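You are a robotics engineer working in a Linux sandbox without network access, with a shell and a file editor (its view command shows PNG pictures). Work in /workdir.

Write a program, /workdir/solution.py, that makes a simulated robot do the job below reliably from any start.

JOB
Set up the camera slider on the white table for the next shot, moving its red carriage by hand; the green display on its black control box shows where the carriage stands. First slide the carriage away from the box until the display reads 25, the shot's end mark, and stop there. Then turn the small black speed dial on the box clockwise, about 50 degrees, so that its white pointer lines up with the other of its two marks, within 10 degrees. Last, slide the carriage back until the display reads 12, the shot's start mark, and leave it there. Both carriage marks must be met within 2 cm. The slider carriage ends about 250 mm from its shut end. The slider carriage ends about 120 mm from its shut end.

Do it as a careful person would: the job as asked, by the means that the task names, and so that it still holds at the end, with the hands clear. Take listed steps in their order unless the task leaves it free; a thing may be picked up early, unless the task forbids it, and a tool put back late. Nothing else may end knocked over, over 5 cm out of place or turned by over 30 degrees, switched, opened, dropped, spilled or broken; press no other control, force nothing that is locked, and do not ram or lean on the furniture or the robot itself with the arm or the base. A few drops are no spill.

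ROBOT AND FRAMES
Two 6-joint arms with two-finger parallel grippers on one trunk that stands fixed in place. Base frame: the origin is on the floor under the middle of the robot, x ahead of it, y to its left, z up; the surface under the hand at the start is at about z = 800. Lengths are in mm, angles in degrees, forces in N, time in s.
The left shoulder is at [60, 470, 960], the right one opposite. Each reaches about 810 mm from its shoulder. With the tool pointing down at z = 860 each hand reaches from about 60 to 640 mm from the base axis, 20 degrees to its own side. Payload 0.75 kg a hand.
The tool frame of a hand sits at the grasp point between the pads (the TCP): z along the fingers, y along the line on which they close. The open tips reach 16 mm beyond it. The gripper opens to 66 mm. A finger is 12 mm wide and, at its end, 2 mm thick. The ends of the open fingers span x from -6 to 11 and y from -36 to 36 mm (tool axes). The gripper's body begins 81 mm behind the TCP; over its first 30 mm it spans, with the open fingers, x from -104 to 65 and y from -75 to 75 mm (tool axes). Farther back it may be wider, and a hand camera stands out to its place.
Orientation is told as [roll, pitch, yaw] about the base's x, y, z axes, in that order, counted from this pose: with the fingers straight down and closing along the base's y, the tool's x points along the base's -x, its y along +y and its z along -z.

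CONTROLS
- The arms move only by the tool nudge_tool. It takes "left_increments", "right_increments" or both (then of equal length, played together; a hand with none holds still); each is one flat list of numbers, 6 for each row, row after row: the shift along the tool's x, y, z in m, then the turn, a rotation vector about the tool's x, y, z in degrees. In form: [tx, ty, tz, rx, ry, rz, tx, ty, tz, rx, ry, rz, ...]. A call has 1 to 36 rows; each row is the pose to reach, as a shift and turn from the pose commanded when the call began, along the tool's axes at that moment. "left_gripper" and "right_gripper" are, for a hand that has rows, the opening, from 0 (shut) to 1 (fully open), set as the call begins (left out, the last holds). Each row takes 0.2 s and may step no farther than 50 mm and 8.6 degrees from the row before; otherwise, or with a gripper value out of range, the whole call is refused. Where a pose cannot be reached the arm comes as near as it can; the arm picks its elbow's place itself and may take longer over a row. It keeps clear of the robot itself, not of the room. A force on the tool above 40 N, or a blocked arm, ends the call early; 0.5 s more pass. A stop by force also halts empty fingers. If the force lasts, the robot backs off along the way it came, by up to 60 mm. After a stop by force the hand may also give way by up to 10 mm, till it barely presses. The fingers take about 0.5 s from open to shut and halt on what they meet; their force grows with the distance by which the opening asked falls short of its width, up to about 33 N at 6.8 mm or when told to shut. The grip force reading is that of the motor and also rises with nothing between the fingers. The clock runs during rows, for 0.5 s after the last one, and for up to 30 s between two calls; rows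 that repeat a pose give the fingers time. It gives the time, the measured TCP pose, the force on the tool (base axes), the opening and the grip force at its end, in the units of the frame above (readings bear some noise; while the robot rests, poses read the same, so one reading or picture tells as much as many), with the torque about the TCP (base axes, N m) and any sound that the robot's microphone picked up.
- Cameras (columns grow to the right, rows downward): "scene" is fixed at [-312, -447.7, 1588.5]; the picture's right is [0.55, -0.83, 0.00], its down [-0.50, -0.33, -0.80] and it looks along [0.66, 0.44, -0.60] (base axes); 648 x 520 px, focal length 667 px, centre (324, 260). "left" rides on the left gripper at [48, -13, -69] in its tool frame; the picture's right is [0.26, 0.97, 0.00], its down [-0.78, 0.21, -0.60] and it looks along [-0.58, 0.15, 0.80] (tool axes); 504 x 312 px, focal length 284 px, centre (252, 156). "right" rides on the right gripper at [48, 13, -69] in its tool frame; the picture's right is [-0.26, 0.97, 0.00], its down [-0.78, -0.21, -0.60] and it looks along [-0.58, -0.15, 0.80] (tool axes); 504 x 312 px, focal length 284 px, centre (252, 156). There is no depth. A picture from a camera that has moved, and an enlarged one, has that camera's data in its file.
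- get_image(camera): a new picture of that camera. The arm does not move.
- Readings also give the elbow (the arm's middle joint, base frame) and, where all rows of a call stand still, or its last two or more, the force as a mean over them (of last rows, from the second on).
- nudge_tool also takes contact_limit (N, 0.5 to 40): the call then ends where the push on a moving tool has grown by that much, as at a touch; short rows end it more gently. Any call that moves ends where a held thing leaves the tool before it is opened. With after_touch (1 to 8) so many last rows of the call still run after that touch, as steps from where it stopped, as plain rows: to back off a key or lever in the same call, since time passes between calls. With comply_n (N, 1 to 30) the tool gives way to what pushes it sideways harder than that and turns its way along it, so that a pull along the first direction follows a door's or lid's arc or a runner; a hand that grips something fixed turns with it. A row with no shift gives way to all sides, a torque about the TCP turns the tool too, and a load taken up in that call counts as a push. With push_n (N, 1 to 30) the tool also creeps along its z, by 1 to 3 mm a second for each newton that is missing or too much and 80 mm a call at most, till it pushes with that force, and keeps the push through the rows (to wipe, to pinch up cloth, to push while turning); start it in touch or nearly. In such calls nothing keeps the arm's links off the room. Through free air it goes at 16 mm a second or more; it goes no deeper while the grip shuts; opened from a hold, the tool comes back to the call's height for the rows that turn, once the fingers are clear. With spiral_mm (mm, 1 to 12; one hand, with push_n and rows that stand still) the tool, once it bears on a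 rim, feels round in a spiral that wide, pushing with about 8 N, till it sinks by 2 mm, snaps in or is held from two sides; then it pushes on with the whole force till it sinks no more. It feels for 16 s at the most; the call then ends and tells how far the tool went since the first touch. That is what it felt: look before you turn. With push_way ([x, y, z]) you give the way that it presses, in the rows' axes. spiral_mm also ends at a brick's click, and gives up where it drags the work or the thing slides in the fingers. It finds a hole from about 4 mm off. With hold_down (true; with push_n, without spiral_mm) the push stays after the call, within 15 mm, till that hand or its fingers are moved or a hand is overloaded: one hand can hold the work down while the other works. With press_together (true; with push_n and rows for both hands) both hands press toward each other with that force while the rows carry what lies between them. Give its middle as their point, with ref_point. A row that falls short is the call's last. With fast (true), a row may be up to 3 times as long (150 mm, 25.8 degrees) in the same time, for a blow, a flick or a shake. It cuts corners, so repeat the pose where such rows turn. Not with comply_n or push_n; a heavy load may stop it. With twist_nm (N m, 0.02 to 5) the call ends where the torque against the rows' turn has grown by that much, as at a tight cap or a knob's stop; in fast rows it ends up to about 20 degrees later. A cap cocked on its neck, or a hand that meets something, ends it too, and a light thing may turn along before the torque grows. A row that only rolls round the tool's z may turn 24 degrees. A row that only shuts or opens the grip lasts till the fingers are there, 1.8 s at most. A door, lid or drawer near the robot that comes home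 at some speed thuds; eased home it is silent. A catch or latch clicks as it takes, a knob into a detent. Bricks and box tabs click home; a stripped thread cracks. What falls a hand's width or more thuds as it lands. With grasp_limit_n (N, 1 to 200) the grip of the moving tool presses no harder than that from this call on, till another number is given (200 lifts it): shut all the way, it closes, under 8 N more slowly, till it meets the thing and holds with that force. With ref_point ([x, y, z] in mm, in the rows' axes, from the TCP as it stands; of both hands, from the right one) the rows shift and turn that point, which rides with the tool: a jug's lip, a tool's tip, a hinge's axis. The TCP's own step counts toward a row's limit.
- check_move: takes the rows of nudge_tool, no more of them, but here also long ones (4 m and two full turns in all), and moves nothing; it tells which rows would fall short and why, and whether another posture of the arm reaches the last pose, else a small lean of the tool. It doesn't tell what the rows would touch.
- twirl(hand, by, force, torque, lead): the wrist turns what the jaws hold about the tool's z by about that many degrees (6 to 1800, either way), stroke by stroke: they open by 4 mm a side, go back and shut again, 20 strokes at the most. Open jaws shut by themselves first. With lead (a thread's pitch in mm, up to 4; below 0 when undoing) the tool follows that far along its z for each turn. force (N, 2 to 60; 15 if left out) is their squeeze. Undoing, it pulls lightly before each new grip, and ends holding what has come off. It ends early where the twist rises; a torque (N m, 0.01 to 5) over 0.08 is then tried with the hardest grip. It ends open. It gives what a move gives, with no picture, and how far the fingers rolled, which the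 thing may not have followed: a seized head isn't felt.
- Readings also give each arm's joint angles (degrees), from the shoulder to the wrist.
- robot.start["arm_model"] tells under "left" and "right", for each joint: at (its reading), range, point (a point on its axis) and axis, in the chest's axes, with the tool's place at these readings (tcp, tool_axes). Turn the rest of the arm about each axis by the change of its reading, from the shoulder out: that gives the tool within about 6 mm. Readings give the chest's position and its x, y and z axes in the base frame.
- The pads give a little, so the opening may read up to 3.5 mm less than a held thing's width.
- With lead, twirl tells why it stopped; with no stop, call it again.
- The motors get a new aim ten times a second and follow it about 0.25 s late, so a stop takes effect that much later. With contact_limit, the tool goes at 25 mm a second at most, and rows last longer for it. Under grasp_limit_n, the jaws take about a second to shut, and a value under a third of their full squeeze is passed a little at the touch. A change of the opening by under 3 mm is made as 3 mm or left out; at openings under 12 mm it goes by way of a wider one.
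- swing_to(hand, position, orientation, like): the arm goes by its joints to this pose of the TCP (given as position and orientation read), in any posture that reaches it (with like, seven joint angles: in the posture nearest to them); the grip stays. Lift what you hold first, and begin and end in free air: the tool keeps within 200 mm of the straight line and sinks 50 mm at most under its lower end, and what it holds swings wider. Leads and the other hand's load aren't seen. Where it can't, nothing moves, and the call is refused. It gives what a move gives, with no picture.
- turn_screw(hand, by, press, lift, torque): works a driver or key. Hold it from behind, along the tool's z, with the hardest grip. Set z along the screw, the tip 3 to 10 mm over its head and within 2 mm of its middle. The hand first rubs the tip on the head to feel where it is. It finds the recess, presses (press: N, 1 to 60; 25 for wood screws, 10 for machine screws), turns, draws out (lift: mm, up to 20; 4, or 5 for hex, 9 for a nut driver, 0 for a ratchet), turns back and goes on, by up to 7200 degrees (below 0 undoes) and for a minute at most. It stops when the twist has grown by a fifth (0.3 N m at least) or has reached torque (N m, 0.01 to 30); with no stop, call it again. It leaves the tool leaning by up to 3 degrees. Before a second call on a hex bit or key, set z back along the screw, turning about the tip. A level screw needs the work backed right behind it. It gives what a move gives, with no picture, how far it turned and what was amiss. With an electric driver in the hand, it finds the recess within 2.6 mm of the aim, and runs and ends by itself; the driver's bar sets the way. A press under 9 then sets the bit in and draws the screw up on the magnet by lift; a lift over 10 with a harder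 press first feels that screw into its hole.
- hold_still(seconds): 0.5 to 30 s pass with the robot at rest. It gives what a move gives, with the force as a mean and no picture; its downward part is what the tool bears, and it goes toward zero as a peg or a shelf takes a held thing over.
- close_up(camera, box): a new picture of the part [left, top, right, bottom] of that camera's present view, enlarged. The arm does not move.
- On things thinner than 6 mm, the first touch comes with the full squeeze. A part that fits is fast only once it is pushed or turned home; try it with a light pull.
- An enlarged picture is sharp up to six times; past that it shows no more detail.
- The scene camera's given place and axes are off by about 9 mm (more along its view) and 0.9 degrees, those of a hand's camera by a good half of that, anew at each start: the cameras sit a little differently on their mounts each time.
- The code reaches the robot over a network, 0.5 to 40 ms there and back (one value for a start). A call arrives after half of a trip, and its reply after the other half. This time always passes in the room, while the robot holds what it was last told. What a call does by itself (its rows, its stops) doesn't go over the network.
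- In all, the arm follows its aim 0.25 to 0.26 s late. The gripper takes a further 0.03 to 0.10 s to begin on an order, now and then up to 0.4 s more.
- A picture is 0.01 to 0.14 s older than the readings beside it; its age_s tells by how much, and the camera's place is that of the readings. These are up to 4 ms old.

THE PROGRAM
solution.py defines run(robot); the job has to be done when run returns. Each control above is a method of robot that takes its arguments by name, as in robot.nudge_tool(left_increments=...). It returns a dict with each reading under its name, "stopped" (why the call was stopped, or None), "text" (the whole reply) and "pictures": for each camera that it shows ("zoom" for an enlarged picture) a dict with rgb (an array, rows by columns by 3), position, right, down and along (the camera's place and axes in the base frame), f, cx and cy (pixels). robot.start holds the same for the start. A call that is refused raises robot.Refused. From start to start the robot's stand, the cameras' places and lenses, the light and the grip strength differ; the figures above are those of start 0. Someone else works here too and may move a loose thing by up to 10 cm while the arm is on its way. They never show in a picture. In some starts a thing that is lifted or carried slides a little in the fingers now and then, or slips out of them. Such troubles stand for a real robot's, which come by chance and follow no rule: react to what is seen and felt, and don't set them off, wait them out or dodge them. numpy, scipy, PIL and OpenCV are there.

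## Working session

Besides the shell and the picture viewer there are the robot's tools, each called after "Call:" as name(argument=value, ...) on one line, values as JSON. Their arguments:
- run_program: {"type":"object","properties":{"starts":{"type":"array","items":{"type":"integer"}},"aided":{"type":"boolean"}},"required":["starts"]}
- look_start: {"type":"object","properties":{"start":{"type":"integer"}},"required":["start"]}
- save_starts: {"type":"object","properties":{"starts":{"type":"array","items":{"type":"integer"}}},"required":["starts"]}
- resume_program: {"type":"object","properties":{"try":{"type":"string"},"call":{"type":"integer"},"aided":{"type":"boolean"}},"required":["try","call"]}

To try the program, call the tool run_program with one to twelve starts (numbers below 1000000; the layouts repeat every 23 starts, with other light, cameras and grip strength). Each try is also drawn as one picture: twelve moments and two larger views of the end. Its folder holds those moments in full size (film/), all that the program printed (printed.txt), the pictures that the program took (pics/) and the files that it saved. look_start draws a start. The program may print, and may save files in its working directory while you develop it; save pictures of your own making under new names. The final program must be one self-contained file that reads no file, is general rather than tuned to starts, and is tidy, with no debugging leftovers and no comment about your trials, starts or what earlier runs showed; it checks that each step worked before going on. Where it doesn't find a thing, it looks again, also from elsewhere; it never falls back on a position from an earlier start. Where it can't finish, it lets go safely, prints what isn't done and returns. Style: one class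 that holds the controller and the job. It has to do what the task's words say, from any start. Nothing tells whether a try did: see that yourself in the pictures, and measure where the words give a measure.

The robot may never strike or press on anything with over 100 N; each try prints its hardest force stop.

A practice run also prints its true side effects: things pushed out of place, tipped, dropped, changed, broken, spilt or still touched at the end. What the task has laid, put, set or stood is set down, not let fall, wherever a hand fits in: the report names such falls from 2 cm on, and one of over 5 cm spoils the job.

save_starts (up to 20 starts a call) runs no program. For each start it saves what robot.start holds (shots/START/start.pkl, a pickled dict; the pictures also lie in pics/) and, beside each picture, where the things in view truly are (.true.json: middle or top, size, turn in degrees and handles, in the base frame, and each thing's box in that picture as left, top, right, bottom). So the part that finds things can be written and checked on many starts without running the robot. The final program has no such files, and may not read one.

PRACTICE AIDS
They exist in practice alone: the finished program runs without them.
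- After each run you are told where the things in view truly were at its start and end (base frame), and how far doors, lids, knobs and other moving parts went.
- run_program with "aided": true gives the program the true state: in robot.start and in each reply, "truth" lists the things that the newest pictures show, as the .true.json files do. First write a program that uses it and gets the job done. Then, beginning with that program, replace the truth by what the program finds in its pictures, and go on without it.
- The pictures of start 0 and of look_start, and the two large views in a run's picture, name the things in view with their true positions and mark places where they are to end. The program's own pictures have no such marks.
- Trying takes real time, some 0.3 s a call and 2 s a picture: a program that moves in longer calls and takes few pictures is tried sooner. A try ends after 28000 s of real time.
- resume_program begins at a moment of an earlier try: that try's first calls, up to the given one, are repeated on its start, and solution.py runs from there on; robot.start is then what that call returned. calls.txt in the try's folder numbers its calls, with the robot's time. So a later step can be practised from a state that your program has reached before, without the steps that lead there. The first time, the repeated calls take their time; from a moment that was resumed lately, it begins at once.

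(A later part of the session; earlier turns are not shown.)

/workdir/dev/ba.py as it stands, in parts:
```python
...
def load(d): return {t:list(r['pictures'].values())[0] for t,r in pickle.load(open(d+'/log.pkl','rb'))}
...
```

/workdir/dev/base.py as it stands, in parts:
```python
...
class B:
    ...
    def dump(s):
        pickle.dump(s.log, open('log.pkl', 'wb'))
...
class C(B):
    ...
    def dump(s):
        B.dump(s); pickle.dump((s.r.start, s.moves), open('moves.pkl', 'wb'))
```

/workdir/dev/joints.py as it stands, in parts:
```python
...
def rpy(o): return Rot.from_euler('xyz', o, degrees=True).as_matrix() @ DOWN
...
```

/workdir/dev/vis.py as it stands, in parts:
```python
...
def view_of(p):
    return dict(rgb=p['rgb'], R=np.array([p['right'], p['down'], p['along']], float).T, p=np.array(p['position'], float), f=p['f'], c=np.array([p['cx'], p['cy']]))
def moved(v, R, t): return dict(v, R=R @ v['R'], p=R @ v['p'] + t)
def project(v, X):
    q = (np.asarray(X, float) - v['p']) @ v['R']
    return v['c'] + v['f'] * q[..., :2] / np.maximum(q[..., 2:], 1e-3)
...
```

View /workdir/a.png

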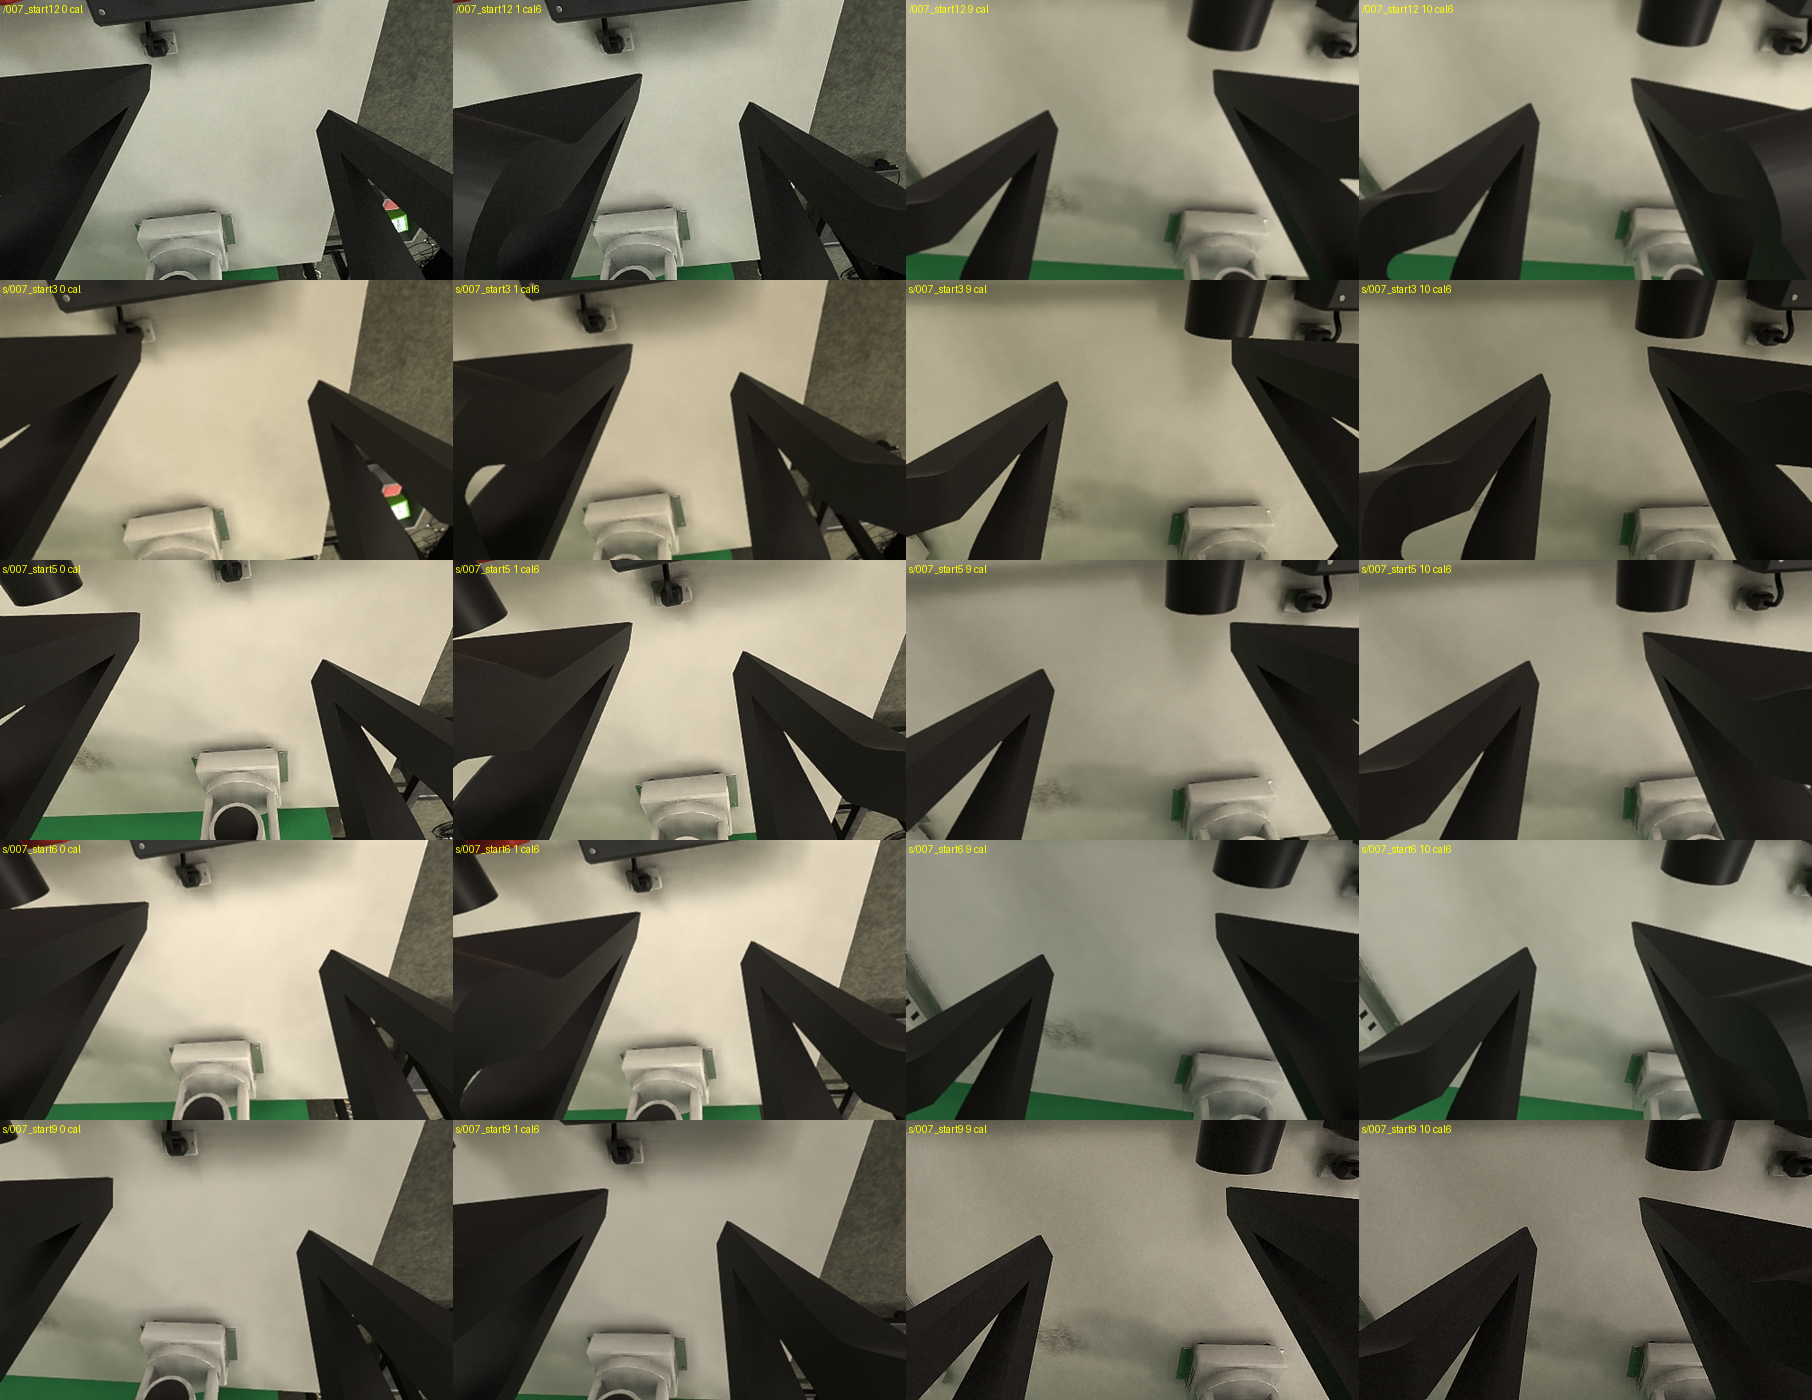

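```bash
cd /workdir; ls; ls dev runs; cat dev/base.py; cat dev/vis.py
```

```text
a.png
b.png
c.png
dev
m0.png
m12.png
m18.png
m6.png
obs.pkl
pics
runs
shots
solution.py
start0
dev:
ba.py
base.py
fit2.py
joints.py
mont.py
t1.py
t2.py
t3.py
t4.py
tagm.py
vis.py
wire.py

runs:
003_start8
004_start8
005_start0
005_start10
005_start13
005_start2
005_start21
005_start34
006_start0
006_start1
006_start2
007_start12
007_start3
007_start5
007_start6
007_start9
import numpy as np, pickle, cv2
from scipy.spatial.transform import Rotation as Rot
DOWN = np.diag([-1.0, 1.0, -1.0])
def rpy(o): return Rot.from_euler('xyz', o, degrees=True).as_matrix() @ DOWN
class B:
    def __init__(s, robot):
        s.r = robot; s.last = robot.start; s.log = []
    def pose(s, h):
        return np.array(s.last[h + '_position'], float), rpy(s.last[h + '_orientation'])
    def rows(s, h, dp, dR, step=30, astep=6):
        p, R = s.pose(h)
        t = R.T @ dp; w = R.T @ Rot.from_matrix(dR).as_rotvec(degrees=True)
        n = int(max(1, np.ceil(np.linalg.norm(t) / step), np.ceil(np.linalg.norm(w) / astep)))
        out = []
        for i in range(1, n + 1):
            out += list(t * i / n / 1000) + list(w * i / n)
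        return [float(x) for x in out]
    def shift(s, h, dp, dR=np.eye(3), step=30, astep=6, grip=None, **kw):
        a = {h + '_increments': s.rows(h, np.array(dp, float), dR, step, astep)}
        if grip is not None: a[h + '_gripper'] = grip
        s.last = s.r.nudge_tool(**a, **kw)
        s.show(h)
        return s.last
    def go(s, h, p, o, **kw):
        p0, R0 = s.pose(h)
        print('go', h, np.round(p, 1), o)
        return s.shift(h, np.array(p) - p0, rpy(o) @ R0.T, **kw)
    def show(s, h):
        l = s.last
        print('   t', l['clock'], h, l[h + '_position'], l[h + '_orientation'], 'F', l[h + '_ft_force'], 'M', l[h + '_moment'], 'w', l[h + '_grip_width'], l[h + '_gripper_force'], 'stop', l['stopped'], list(l.get('pictures', {})),
              [(t['name'][-8:], t['now']) for t in s.things(l)])
    def things(s, l):
        t = l.get('truth') or []
        if isinstance(t, dict): t = t.get('things', [])
        return [x for x in t if 'now' in x]
    def truth(s, name):
        for t in s.things(s.r.start):
            if t['name'] == name: return t
    def pic(s, cam, tag, box=None):
        r = s.r.get_image(camera=cam) if box is None else s.r.close_up(camera=cam, box=box)
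        s.log.append((tag, r)); 
        return r
    def dump(s):
        pickle.dump(s.log, open('log.pkl', 'wb'))
def proj(p, X):
    v = np.asarray(X, float) - p['position']; z = v @ p['along']
    return np.stack([p['cx'] + p['f'] * (v @ p['right']) / z, p['cy'] + p['f'] * (v @ p['down']) / z], -1)
def boxat(p, X, m):
    u, v = proj(p, X); H, W = p['rgb'].shape[:2]
    return [int(max(0, u - m)), int(max(0, v - m)), int(min(W, u + m)), int(min(H, v + m))]
class C(B):
    """tracks the commanded pose"""
    def __init__(s, robot):
        B.__init__(s, robot)
        s.cmd = {h: s.pose(h) for h in ('left', 'right')}
        s.moves = []
    def to(s, h, p, o, step=30, astep=6, grip=None, quiet=True, **kw):
        p0, R0 = s.cmd[h]; R1 = rpy(o) if np.shape(o) == (3,) else o
        t = R0.T @ (np.array(p, float) - p0); w = Rot.from_matrix(R0.T @ R1).as_rotvec(degrees=True)
        n = int(max(1, np.ceil(np.linalg.norm(t) / step), np.ceil(np.linalg.norm(w) / astep)))
        out = []
        for i in range(1, n + 1): out += list(t * i / n / 1000) + list(w * i / n)
        a = {h + '_increments': [float(x) for x in out]}
        if grip is not None: a[h + '_gripper'] = grip
        s.last = s.r.nudge_tool(**a, **kw)
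        s.cmd[h] = (np.array(p, float), R1)
        s.moves.append((h, s.cmd[h], s.last))
        if not quiet or s.last['stopped']: print('to', np.round(p, 1)); s.show(h)
        return s.last
    def dump(s):
        B.dump(s); pickle.dump((s.r.start, s.moves), open('moves.pkl', 'wb'))
import numpy as np, cv2
from scipy.optimize import least_squares
from scipy.spatial.transform import Rotation as Rot
KEYS = {'STOP': (-74.5, 0.1, 10), 'B': (-74.7, 60.3, 10), 'A': (-75.2, 115, 10)}
SCREWS = [(x, y, 1.5) for x in (-103, 33) for y in (-33, 143)]
DISPLAY = (10, 95, 1)
def turn(v): return Rot.from_rotvec(v, degrees=True).as_matrix()
def view_of(p):
    return dict(rgb=p['rgb'], R=np.array([p['right'], p['down'], p['along']], float).T, p=np.array(p['position'], float), f=p['f'], c=np.array([p['cx'], p['cy']]))
def moved(v, R, t): return dict(v, R=R @ v['R'], p=R @ v['p'] + t)
def project(v, X):
    q = (np.asarray(X, float) - v['p']) @ v['R']
    return v['c'] + v['f'] * q[..., :2] / np.maximum(q[..., 2:], 1e-3)
def on_plane(v, uv, z):
    uv = np.asarray(uv, float)
    d = np.concatenate([(uv - v['c']) / v['f'], np.ones(uv.shape[:-1] + (1,))], -1) @ v['R'].T
    return v['p'] + d * (z - v['p'][2]) / np.minimum(d[..., 2:], -1e-6)
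def plan(v, centre, hx, hy, step):
    x, y = np.meshgrid(np.arange(hx, -hx - 1e-6, -step), np.arange(hy, -hy - 1e-6, -step), indexing='ij')
    X = np.stack([x, y, 0 * x], -1) + centre
    uv = (project(v, X) - .5).astype(np.float32)
    return cv2.remap(v['rgb'], uv[..., 0], uv[..., 1], cv2.INTER_LINEAR).astype(np.float32), X
def redmask(rgb):
    r, g, b = np.moveaxis(rgb.astype(np.float32), -1, 0)
    return (r > 1.7 * g) & (r > 1.7 * b) & (r > 45)
def greenmask(rgb):
    r, g, b = np.moveaxis(rgb.astype(np.float32), -1, 0)
    return (g > 1.15 * r + 8) & (g > 1.05 * b + 5) & (g > 50)
def islands(mask):
    n, lab = cv2.connectedComponents(mask.astype(np.uint8))
    rim = set(np.r_[lab[0], lab[-1], lab[:, 0], lab[:, -1]])
    return [lab == i for i in range(1, n) if i not in rim]
def find_keys(v, z):
    n, lab, st, ce = cv2.connectedComponentsWithStats(cv2.morphologyEx(redmask(v['rgb']).astype(np.uint8), cv2.MORPH_CLOSE, np.ones((3, 3))))
    best = (0, None)
    for i in range(1, n):
        if st[i, 4] < 25: continue
        hull = cv2.convexHull(np.argwhere(lab == i)[:, ::-1].astype(np.float32) + .5)[:, 0]
        pts = on_plane(v, hull, z)
        (x, y), size, _ = cv2.minAreaRect(pts[:, :2].astype(np.float32))
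        if not (17 < min(size) and max(size) < 55): continue
        img, X = plan(v, (x, y, z), 170, 170, 1)
        white = cv2.blur(img.min(-1), (9, 9))
        for a in np.radians(np.arange(0, 360, 2)):
            for s in (.86, .93, 1, 1.07, 1.14):
                M = s * np.array([[np.cos(a), -np.sin(a)], [np.sin(a), np.cos(a)]])
                q = np.rint(170 - np.array([(0, 60), (0, 115), (0, 30), (0, 87.5), (30, 60), (30, 115), (30, 0)]) @ M.T).astype(int)
                w = white[q[:, 0], q[:, 1]]
                sc = w[:2].min() / (w[2:].max() + 10)
                if sc > best[0]: best = (sc, img, X, q, w, (x, y, z))
    if best[0] < 1.3: return None
    sc, img, X, q, w, stop = best
    pts = [np.array(stop)]
    blobs = islands(img.min(-1) > (w[:2].min() + w[2:].max()) / 2)
    for k in q[:2]:
        c = [X[m].mean(0) for m in blobs if 350 < m.sum() < 1600]
        c = [p for p in c if np.linalg.norm(p - X[k[0], k[1]]) < 14]
        if not c: return None
        pts.append(c[0])
    return np.array(pts)
def fit(v, prior, X, uv, sig, sp, sr):
    def at(x): return dict(prior, p=prior['p'] + x[:3], R=turn(x[3:]) @ prior['R'])
    def res(x): return np.r_[((project(at(x), X) - uv) / np.reshape(sig, (-1, 1))).ravel(), x[:3] / sp, x[3:] / sr]
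    x0 = np.r_[v['p'] - prior['p'], Rot.from_matrix(v['R'] @ prior['R'].T).as_rotvec(degrees=True)]
    x = x0
    for _ in range(12):
        r = res(x); J = np.array([(res(x + d) - r) / .01 for d in np.eye(6) * .01]).T
        w = (1 + (r / 2) ** 2) ** -.25
        x = x - np.linalg.lstsq(J * w[:, None], r * w, rcond=None)[0]
    return at(x)
def screw(v, c, reach):
    img, X = plan(v, c, reach + 6, reach + 6, .4)
    g = img.mean(-1)
    yy, xx = np.mgrid[-13:14, -13:14] * .4; r = np.hypot(xx, yy)
    core = cv2.filter2D(g, -1, (r < 1.6) / (r < 1.6).sum())
    ringk = ((r > 4.2) & (r < 5.2)).astype(np.uint8)
    sm = cv2.GaussianBlur(g, (0, 0), 1.5)
    ring = cv2.dilate(sm, ringk); low = cv2.erode(sm, ringk)
    sc = ((core - ring) / (ring + 10) * (low > 3))[15:-15, 15:-15]
    i, j = np.array(np.unravel_index(sc.argmax(), sc.shape)) + 15
    if sc.max() < .18: return None
    w = g[i - 13:i + 14, j - 13:j + 14]; bg = np.median(w[ringk > 0])
    m = (w > bg + .4 * (core[i, j] - bg)) & (r < 4.2)
    if not 8 < m.sum() * .16 < 42: return None
    return X[i - 13:i + 14, j - 13:j + 14][m].mean(0)
def legend(v, name):
    c = np.array(KEYS[name], float)
    for _ in range(2):
        img, X = plan(v, c, 6.5 if name == 'STOP' else 9, 14 if name == 'STOP' else 11, .25)
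        g = img[..., 1] if name == 'STOP' else -img[..., 1]
        lo, hi = np.percentile(g, (30, 97))
        if hi - lo < 25 or (img[..., 0] < 40).mean() > .3: return None
        w = np.clip((g - lo) / (hi - lo) * 2 - .5, 0, 1)
        c = (X * w[..., None]).sum((0, 1)) / w.sum()
    rim = np.r_[w[0], w[-1], w[:, 0], w[:, -1]]
    return c if rim.mean() < .1 else None
def pointer(v, z=24):
    img, X = plan(v, (0, 0, z), 14, 14, .2)
    g = cv2.morphologyEx(img.mean(-1), cv2.MORPH_OPEN, cv2.getStructuringElement(cv2.MORPH_ELLIPSE, (5, 5)))
    lo, hi = np.median(g), g.max()
    for m in islands(g > (lo + hi) / 2):
        if 7 < m.sum() * .04 < 30 and g[m].max() > .9 * hi:
            P = X[m]; c = P.mean(0); d = np.linalg.svd((P - c)[:, :2], full_matrices=False)[2][0]
            d *= np.sign(d @ c[:2])
            return c, np.degrees(np.arctan2(d[1], d[0])), m.sum() * .04, np.ptp((P - c)[:, :2] @ d)
def glow(v, reach):
    img, X = plan(v, DISPLAY, 12 + reach, 32 + reach, .5)
    m = greenmask(img)
    if m.sum() < 200: return None
    P = X[m]; return (np.percentile(P, 1, 0) + np.percentile(P, 99, 0)) / 2
def refine(v, prior, sp, sr, keys=None):
    if keys is not None:
        X = [np.array(k, float) for k in KEYS.values()]; uv = list(keys)
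        v = fit(v, prior, np.array(X), np.array(uv), 1.5, sp, sr)
        g = glow(v, 12)
        if g is not None:
            v = fit(v, prior, np.array(X + [DISPLAY]), np.array(uv + [project(v, g)]), [1.5] * 3 + [3], sp, sr)
    for reach in (8, 3):
        found = {}
        for k in KEYS:
            p = legend(v, k)
            if p is not None: found[k] = (KEYS[k], project(v, p), .7)
        for k, s in enumerate(SCREWS):
            p = screw(v, s, reach)
            if p is not None: found[k] = (s, project(v, p), .3)
        if not found: return v, found
        X, uv, sig = map(np.array, zip(*found.values()))
        v = fit(v, prior, X, uv, sig, sp, sr)
    return v, found
def locate(v, z=870):
    k = find_keys(v, z)
    if k is None: return None
    d = k[2] - k[0]; R = turn([0, 0, np.degrees(np.arctan2(d[1], d[0])) - 90])
    o = k[0] - R @ KEYS['STOP']
    w = moved(v, R.T, -R.T @ o)
    return refine(w, w, 30, 4, project(v, k))
```

```bash
cd /workdir; cat solution.py | tail -60; cat dev/t4.py; cat dev/joints.py; cat dev/tagm.py; cat dev/mont.py
```

```text
        print('go', h, np.round(p, 1), o)
        return s.shift(h, np.array(p) - p0, rpy(o) @ R0.T, **kw)
    def show(s, h):
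        l = s.last
        print('   t', l['clock'], h, l[h + '_position'], l[h + '_orientation'], 'F', l[h + '_ft_force'], 'M', l[h + '_moment'], 'w', l[h + '_grip_width'], l[h + '_gripper_force'], 'stop', l['stopped'], list(l.get('pictures', {})),
              [(t['name'][-8:], t['now']) for t in s.things(l)])
    def things(s, l):
        t = l.get('truth') or []
        if isinstance(t, dict): t = t.get('things', [])
        return [x for x in t if 'now' in x]
    def truth(s, name):
        for t in s.things(s.r.start):
            if t['name'] == name: return t
    def pic(s, cam, tag, box=None):
        r = s.r.get_image(camera=cam) if box is None else s.r.close_up(camera=cam, box=box)
        s.log.append((tag, r)); 
        return r
    def dump(s):
        pickle.dump(s.log, open('log.pkl', 'wb'))
def proj(p, X):
    v = np.asarray(X, float) - p['position']; z = v @ p['along']
    return np.stack([p['cx'] + p['f'] * (v @ p['right']) / z, p['cy'] + p['f'] * (v @ p['down']) / z], -1)
def boxat(p, X, m):
    u, v = proj(p, X); H, W = p['rgb'].shape[:2]
    return [int(max(0, u - m)), int(max(0, v - m)), int(min(W, u + m)), int(min(H, v + m))]
class C(B):
    """tracks the commanded pose"""
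    def __init__(s, robot):
        B.__init__(s, robot)
        s.cmd = {h: s.pose(h) for h in ('left', 'right')}
        s.moves = []
    def to(s, h, p, o, step=30, astep=6, grip=None, quiet=True, **kw):
        p0, R0 = s.cmd[h]; R1 = rpy(o) if np.shape(o) == (3,) else o
        t = R0.T @ (np.array(p, float) - p0); w = Rot.from_matrix(R0.T @ R1).as_rotvec(degrees=True)
        n = int(max(1, np.ceil(np.linalg.norm(t) / step), np.ceil(np.linalg.norm(w) / astep)))
        out = []
        for i in range(1, n + 1): out += list(t * i / n / 1000) + list(w * i / n)
        a = {h + '_increments': [float(x) for x in out]}
        if grip is not None: a[h + '_gripper'] = grip
        s.last = s.r.nudge_tool(**a, **kw)
        s.cmd[h] = (np.array(p, float), R1)
        s.moves.append((h, s.cmd[h], s.last))
        if not quiet or s.last['stopped']: print('to', np.round(p, 1)); s.show(h)
        return s.last
    def dump(s):
        B.dump(s); pickle.dump((s.r.start, s.moves), open('moves.pkl', 'wb'))
def run(robot):
    b = C(robot)
    d = np.array(b.truth('camera slider speed dial')['pivot'])
    def pic(h, tag):
        r = b.pic(h, tag); r['read'] = {k: v for k, v in b.last.items() if k != 'pictures'}
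    b.to('right', [330, -400, 1120], [0, 0, 0])
    for h, cal, yaw, at, yaws in (('left', [60, 0, 170], -25, [-35, -10, 140], (100, 85, 70, 55, 40, 25, 10)), ('right', [50, -220, 170], 15, [-40, -70, 160], (40, 55, 70, 85, 100, 115, 130))):
        b.to(h, d + cal, [0, 0, yaw]); pic(h, 'cal')
        b.to(h, d + cal, [0, 0, yaw], grip=.6); b.last = robot.hold_still(seconds=.6); pic(h, 'cal6')
        b.to(h, d + at, [0, 0, yaws[0]], grip=1)
        for y in yaws:
            b.to(h, d + at, [0, 0, y], astep=4); pic(h, 'spin')
        if h == 'left': b.to('left', d + [0, 300, 220], [0, 0, 0])
    b.dump()
import sys,pickle,glob; sys.path.insert(0,'dev')
from vis import *
from joints import rpy
from scipy.ndimage import map_coordinates, gaussian_filter1d
np.set_printoptions(precision=2,suppress=True,linewidth=200)
def mount(h):
    s=1 if h=='right' else -1
    a=np.array([-.5768,-.1535*s,.802]); r=np.array([-.2565*s,.9665,0]); a/=np.linalg.norm(a); r-=a*(a@r); r/=np.linalg.norm(r)
    return np.array([r,np.cross(a,r),a]).T,np.array([48,12.8*s,-69.5])
def edges(g,w):
    """(point, direction, outward) of silhouette edges, in tool axes"""
    x0,hw,a,b,c,e,th=g; out=[]
    for s in (-1,1):
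        hs=np.arange(2,20,1.)[:,None]
        out.append(np.array([x0+hw,s*(w/2+th),16])+hs*[a,s*b,-1])
        out.append(np.array([x0,s*w/2,16])+np.linspace(.7,-.7,12)[:,None]*[hw,0,0])
        out.append(np.array([x0-hw,s*w/2,16])+hs*[-c,s*e,-1])
    return out
def contour(rgb):
    g=rgb.astype(float).mean(2); return g
if __name__=='__main__':
  D=[]
  for d in sorted(glob.glob('runs/007_start*')):
    L=pickle.load(open(d+'/log.pkl','rb'))
    for h in ('left','right'):
        V=[];Q=[];pics=[]
        for t,r in L:
            if h not in r['pictures']: continue
            p=r['pictures'][h]
            if t=='spin':
                out=locate(view_of(p))
                if out and len(out[1])>=4: V.append((out[0],out[1],view_of(p)))
            else: pics.append((p['rgb'],r['read'][h+'_grip_width']))
        Rm,pm=mount(h)
        # hand-eye: constant arm error (rot, trans), camera mount error (tool x,y shift; rot)
        def res(x):
            r=[]
            for w,f,rd in V:
                Rt=rd['R']@Rm.T; pt=rd['p']-Rt@pm
                Rt=turn(x[:3])@Rt; pt=pt+x[3:6]
                v=dict(rd,R=Rt@turn(x[8:11])@Rm,p=pt+Rt@(pm+[x[6],x[7],0]))
                r.append((project(v,np.array([a[0] for a in f.values()]))-np.array([a[1] for a in f.values()])).ravel())
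            return np.r_[np.concatenate(r),x[8:11]*.5]
        s=least_squares(res,np.r_[0,0,0,V[0][0]['p']-V[0][2]['p'],0,0,0,0,0],loss='soft_l1',f_scale=.5)
        print(d,h,len(V),s.x[6:],np.median(abs(s.fun)),[w for _,w in pics])
        D.append((h,s.x[6:],pics))
  pickle.dump(D,open('fing.pkl','wb'))
import pickle,sys,numpy as np
from scipy.spatial.transform import Rotation as Rot
np.set_printoptions(precision=2,suppress=True,linewidth=200)
DOWN = np.diag([-1.0, 1.0, -1.0])
def rpy(o): return Rot.from_euler('xyz', o, degrees=True).as_matrix() @ DOWN
def jac(m,q):
    R=np.eye(3); t=np.zeros(3); A=[];P=[]
    for i in (0,1,3,4,5,6):
        a=R@m['axis'][i]; p=R@m['point'][i]+t; A.append(a); P.append(p)
        Q=Rot.from_rotvec(a*(q[i]-m['at'][i]),degrees=True).as_matrix(); R=Q@R; t=Q@(t-p)+p
    tcp=R@m['tcp']+t
    return np.array([np.r_[np.cross(a,tcp-p)*np.pi/180,a] for a,p in zip(A,P)]).T,tcp
if __name__=='__main__':
  st,mv=pickle.load(open(sys.argv[1]+'/moves.pkl','rb'))
  prev={h:np.array(st[h+'_joint angles']) for h in ('left','right')}
  for h,(p,R),r in mv:
    q=np.array(r[h+'_joint angles']); J,tcp=jac(st['arm_model'][h],q)
    e=np.r_[p-r[h+'_position'],Rot.from_matrix(R@rpy(r[h+'_orientation']).T).as_rotvec(degrees=True)]
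    print(h[0],'dq',np.delete(q-prev[h],2).round(1),'lag',np.linalg.solve(J,e),'e',e[:3].round(1),'F',r[h+'_ft_force'],(tcp+r['chest position']-r[h+'_position']).round(1)); prev[h]=q
import sys,pickle,numpy as np
from PIL import Image, ImageDraw
out,cols,scale,tags=sys.argv[1],int(sys.argv[2]),float(sys.argv[3]),sys.argv[4].split(',')
ims=[]
for d in sys.argv[5:]:
    for k,(t,r) in enumerate(pickle.load(open(d+'/log.pkl','rb'))):
        if t in tags or tags==['all']:
            for c,p in r['pictures'].items():
                i=Image.fromarray(p['rgb']); i=i.resize((int(i.width*scale),int(i.height*scale)),Image.LANCZOS)
                ImageDraw.Draw(i).text((3,3),f'{d[-12:]} {k} {t}',fill=(255,255,0)); ims.append(i)
W=max(i.width for i in ims); H=max(i.height for i in ims)
m=Image.new('RGB',(W*cols,H*((len(ims)+cols-1)//cols)))
for k,i in enumerate(ims): m.paste(i,(W*(k%cols),H*(k//cols)))
m.save(out)
import sys
from PIL import Image, ImageDraw
def mont(files, out, cols=3, scale=1):
    ims=[Image.open(f).convert('RGB') for f in files]
    if scale!=1: ims=[i.resize((int(i.width*scale),int(i.height*scale)),Image.LANCZOS) for i in ims]
    W=max(i.width for i in ims); H=max(i.height for i in ims)
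    m=Image.new('RGB',(W*cols,H*((len(ims)+cols-1)//cols)))
    for k,(i,f) in enumerate(zip(ims,files)):
        ImageDraw.Draw(i).text((3,3),'/'.join(f.split('/')[-3:]),fill=(255,255,0)); m.paste(i,(W*(k%cols),H*(k//cols)))
    m.save(out)
if __name__=='__main__': mont(sys.argv[4:],sys.argv[1],int(sys.argv[2]),float(sys.argv[3]))
```

View /workdir/start0/pics/000_scene.png

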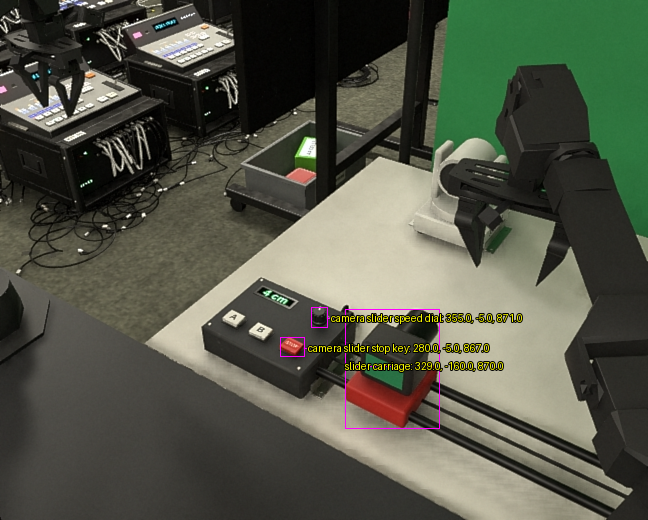

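```bash
cd /workdir; python dev/tagm.py a.png 4 0.9 cal,cal6,spin runs/007_start12; python - <<'E'
import pickle
L=pickle.load(open('runs/007_start12/log.pkl','rb'))
print(len(L)); 
E
cat shots/0/pics/000_scene.true.json | head -120
```

```text
18
{"time_s": 0.0, "things": [{"name": "slider carriage", "centre": [329.0, -160.0, 870.0], "moves": "slides", "axis": [0.0, -1.0, 0.0], "now": 40.0, "shut_open": [0.0, 600.0], "box": [345, 309, 439, 428]}, {"name": "camera slider speed dial", "centre": [355.0, -5.0, 871.0], "handles": [[355.0, -5.0, 876.0]], "moves": "turns", "axis": [0.0, 0.0, -1.0], "pivot": [355.0, -5.0, 860.0], "now": 0.0, "shut_open": [0.0, 50.0], "box": [311, 307, 327, 327]}, {"name": "camera slider stop key", "centre": [280.0, -5.0, 867.0], "handles": [[280.0, -5.0, 870.0]], "moves": "slides", "axis": [0.0, 0.0, -1.0], "now": -0.0, "shut_open": [0.0, 3.0], "box": [280, 337, 304, 356]}]}
```

View /workdir/a.png

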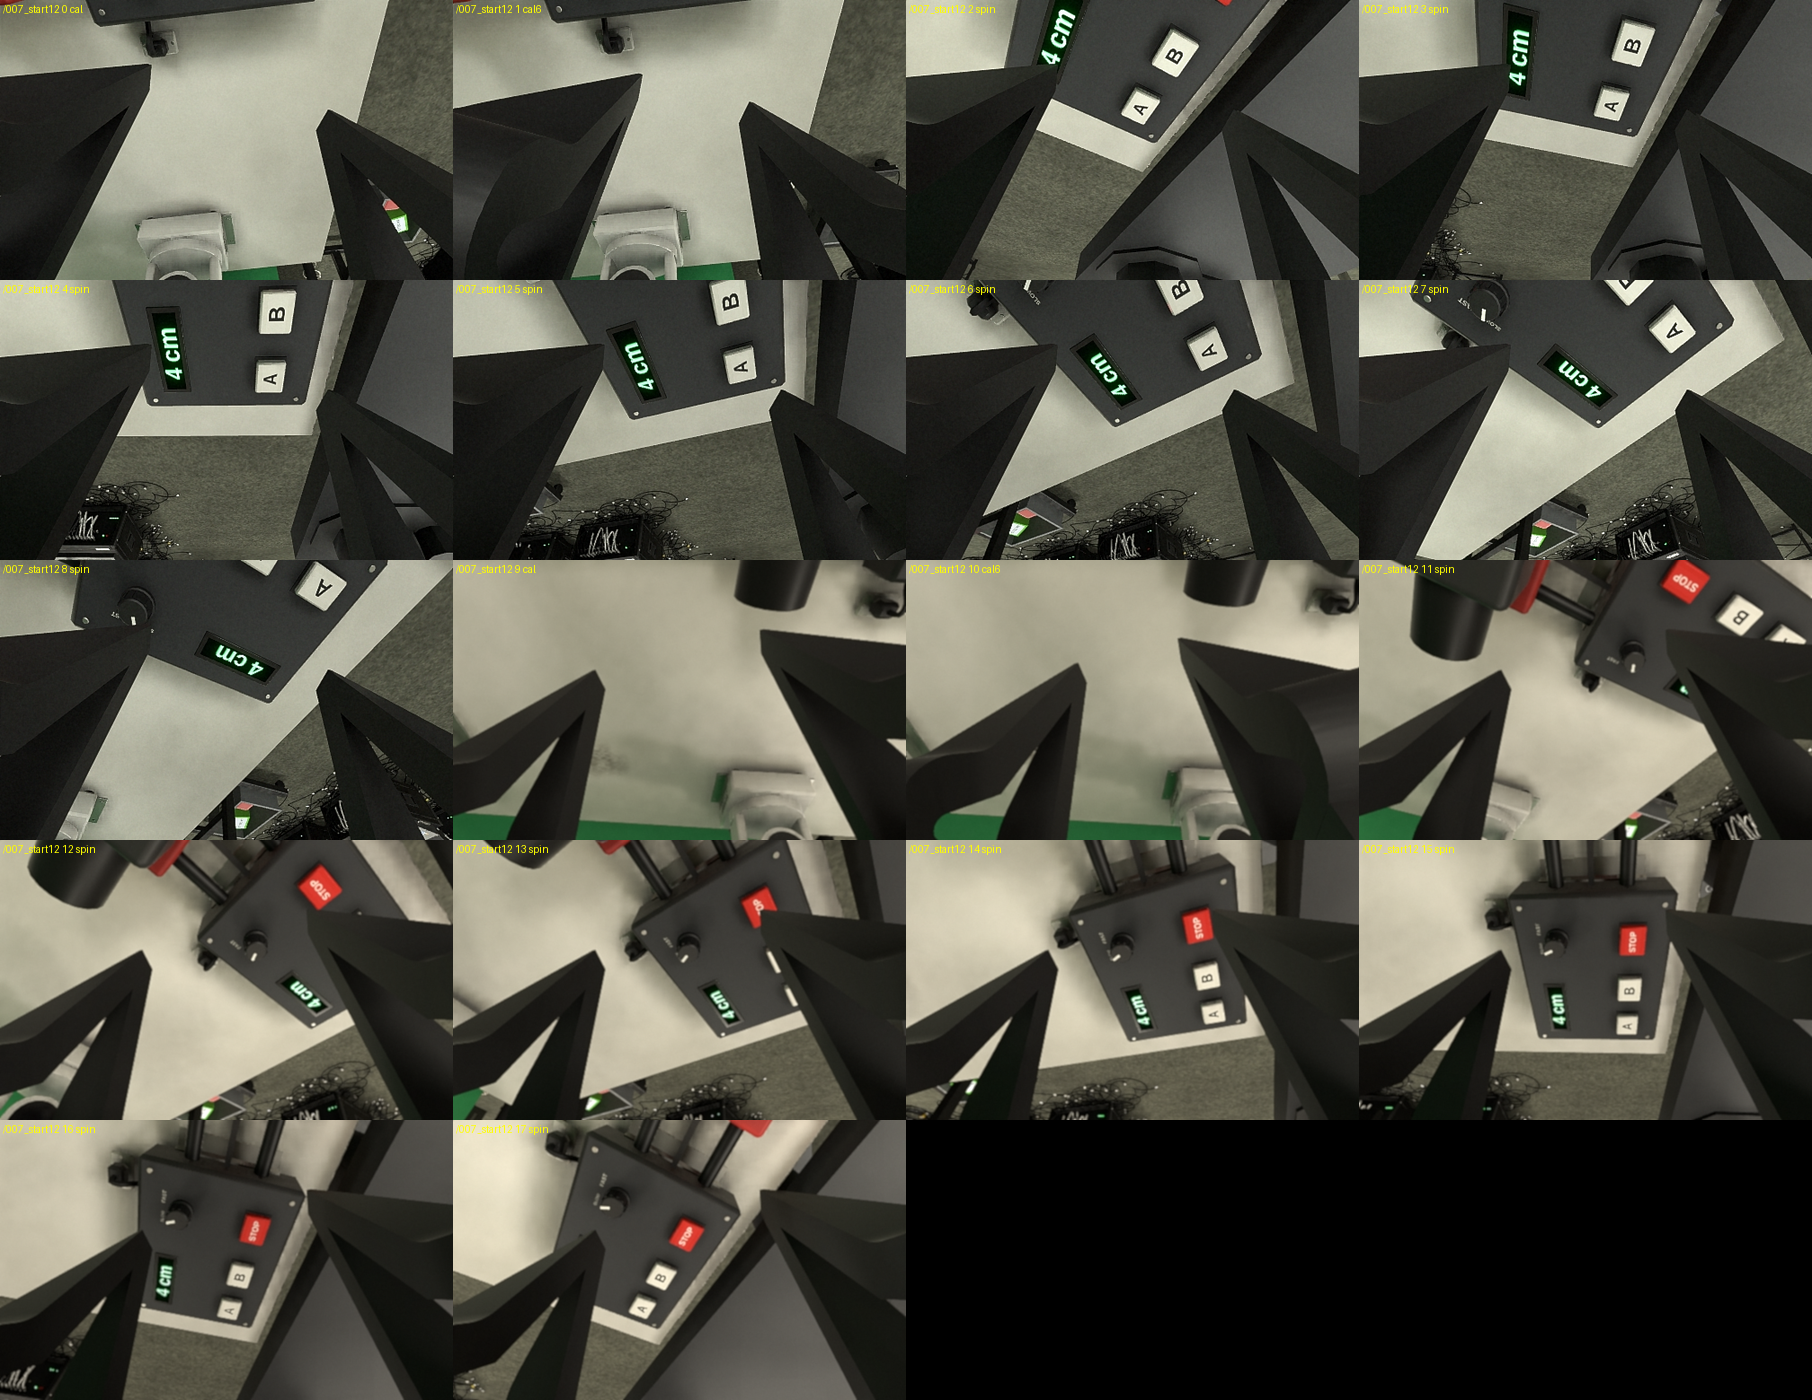

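```bash
cd /workdir; cat > dev/t5.py <<'E'
import sys,pickle,glob; sys.path.insert(0,'dev')
from vis import *
from t4 import mount
from PIL import Image
np.set_printoptions(precision=2,suppress=True,linewidth=200)
D=[]
for d in sorted(glob.glob('runs/007_start*')):
    L=pickle.load(open(d+'/log.pkl','rb'))
    for h in ('left','right'):
        P=[(t,r['pictures'][h],r['read']) for t,r in L if h in r['pictures']]
        mx=np.max([p['rgb'].mean(2) for t,p,_ in P if t!='cal6'],0)
        c6=[(p['rgb'].mean(2),rd[h+'_grip_width']) for t,p,rd in P if t=='cal6'][0]
        p=P[0][1]; rd=P[0][2]
        from joints import rpy
        Rt=rpy(rd[h+'_orientation']); v=view_of(p)
        tv=moved(v,Rt.T,-Rt.T@np.array(rd[h+'_position']))
        print(d,h,p['f'],p['cx'],p['cy'],tv['p'],tv['R'][:,2],tv['R'][:,0],rd[h+'_grip_width'],c6[1])
        D.append((h,tv,mx,rd[h+'_grip_width'],c6))
pickle.dump(D,open('fing.pkl','wb'))
rows=[]
for h,tv,mx,w,c6 in D:
    ims=[]
    for s in (-1,1):
        u,v=project(tv,[0,33*s,16]).astype(int)
        im=np.clip(mx[v-55:v+35,u-45:u+45]*1.3,0,255).astype(np.uint8); im=cv2.resize(im,None,fx=4,fy=4,interpolation=cv2.INTER_CUBIC); im=np.dstack([im]*3).copy()
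        for x in (-6,6):
            q=(project(tv,[x,33*s,16])-[u-45,v-55])*4; cv2.circle(im,tuple(q.astype(int).tolist()),3,(255,0,0),-1)
        ims.append(im)
    rows.append(np.hstack(ims))
Image.fromarray(np.vstack([np.hstack(rows[i:i+2]) for i in range(0,10,2)])).save('a.png')
E
python dev/t5.py
```

```text
runs/007_start12 left 284.2 252.0 156.0 [ 47.25 -13.26 -69.42] [-0.58  0.15  0.8 ] [ 0.26  0.97 -0.  ] 65.9 40.0
runs/007_start12 right 284.2 252.0 156.0 [ 47.09  12.67 -70.21] [-0.58 -0.15  0.8 ] [-0.26  0.97  0.  ] 65.9 40.0
runs/007_start3 left 284.2 252.0 156.0 [ 48.25 -12.92 -69.2 ] [-0.58  0.15  0.8 ] [0.26 0.97 0.  ] 66.1 40.0
runs/007_start3 right 284.2 252.0 156.0 [ 48.08  12.23 -70.01] [-0.58 -0.15  0.8 ] [-0.26  0.97  0.  ] 66.1 40.0
runs/007_start5 left 284.2 252.0 156.0 [ 47.62 -12.69 -68.29] [-0.57  0.15  0.8 ] [ 0.26  0.97 -0.  ] 66.0 40.0
runs/007_start5 right 284.2 252.0 156.0 [ 48.1   12.97 -70.22] [-0.58 -0.15  0.8 ] [-0.25  0.97 -0.  ] 66.0 40.0
runs/007_start6 left 284.2 252.0 156.0 [ 47.69 -11.96 -69.4 ] [-0.58  0.15  0.8 ] [0.26 0.97 0.  ] 66.1 40.0
runs/007_start6 right 284.2 252.0 156.0 [ 48.22  13.49 -70.11] [-0.58 -0.15  0.8 ] [-0.26  0.97  0.  ] 66.1 40.0
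runs/007_start9 left 284.2 252.0 156.0 [ 47.26 -12.95 -69.35] [-0.58  0.15  0.8 ] [0.26 0.97 0.  ] 66.0 40.0
runs/007_start9 right 284.2 252.0 156.0 [ 47.3   12.7  -70.08] [-0.58 -0.15  0.8 ] [-0.26  0.97  0.  ] 66.0 40.0
```

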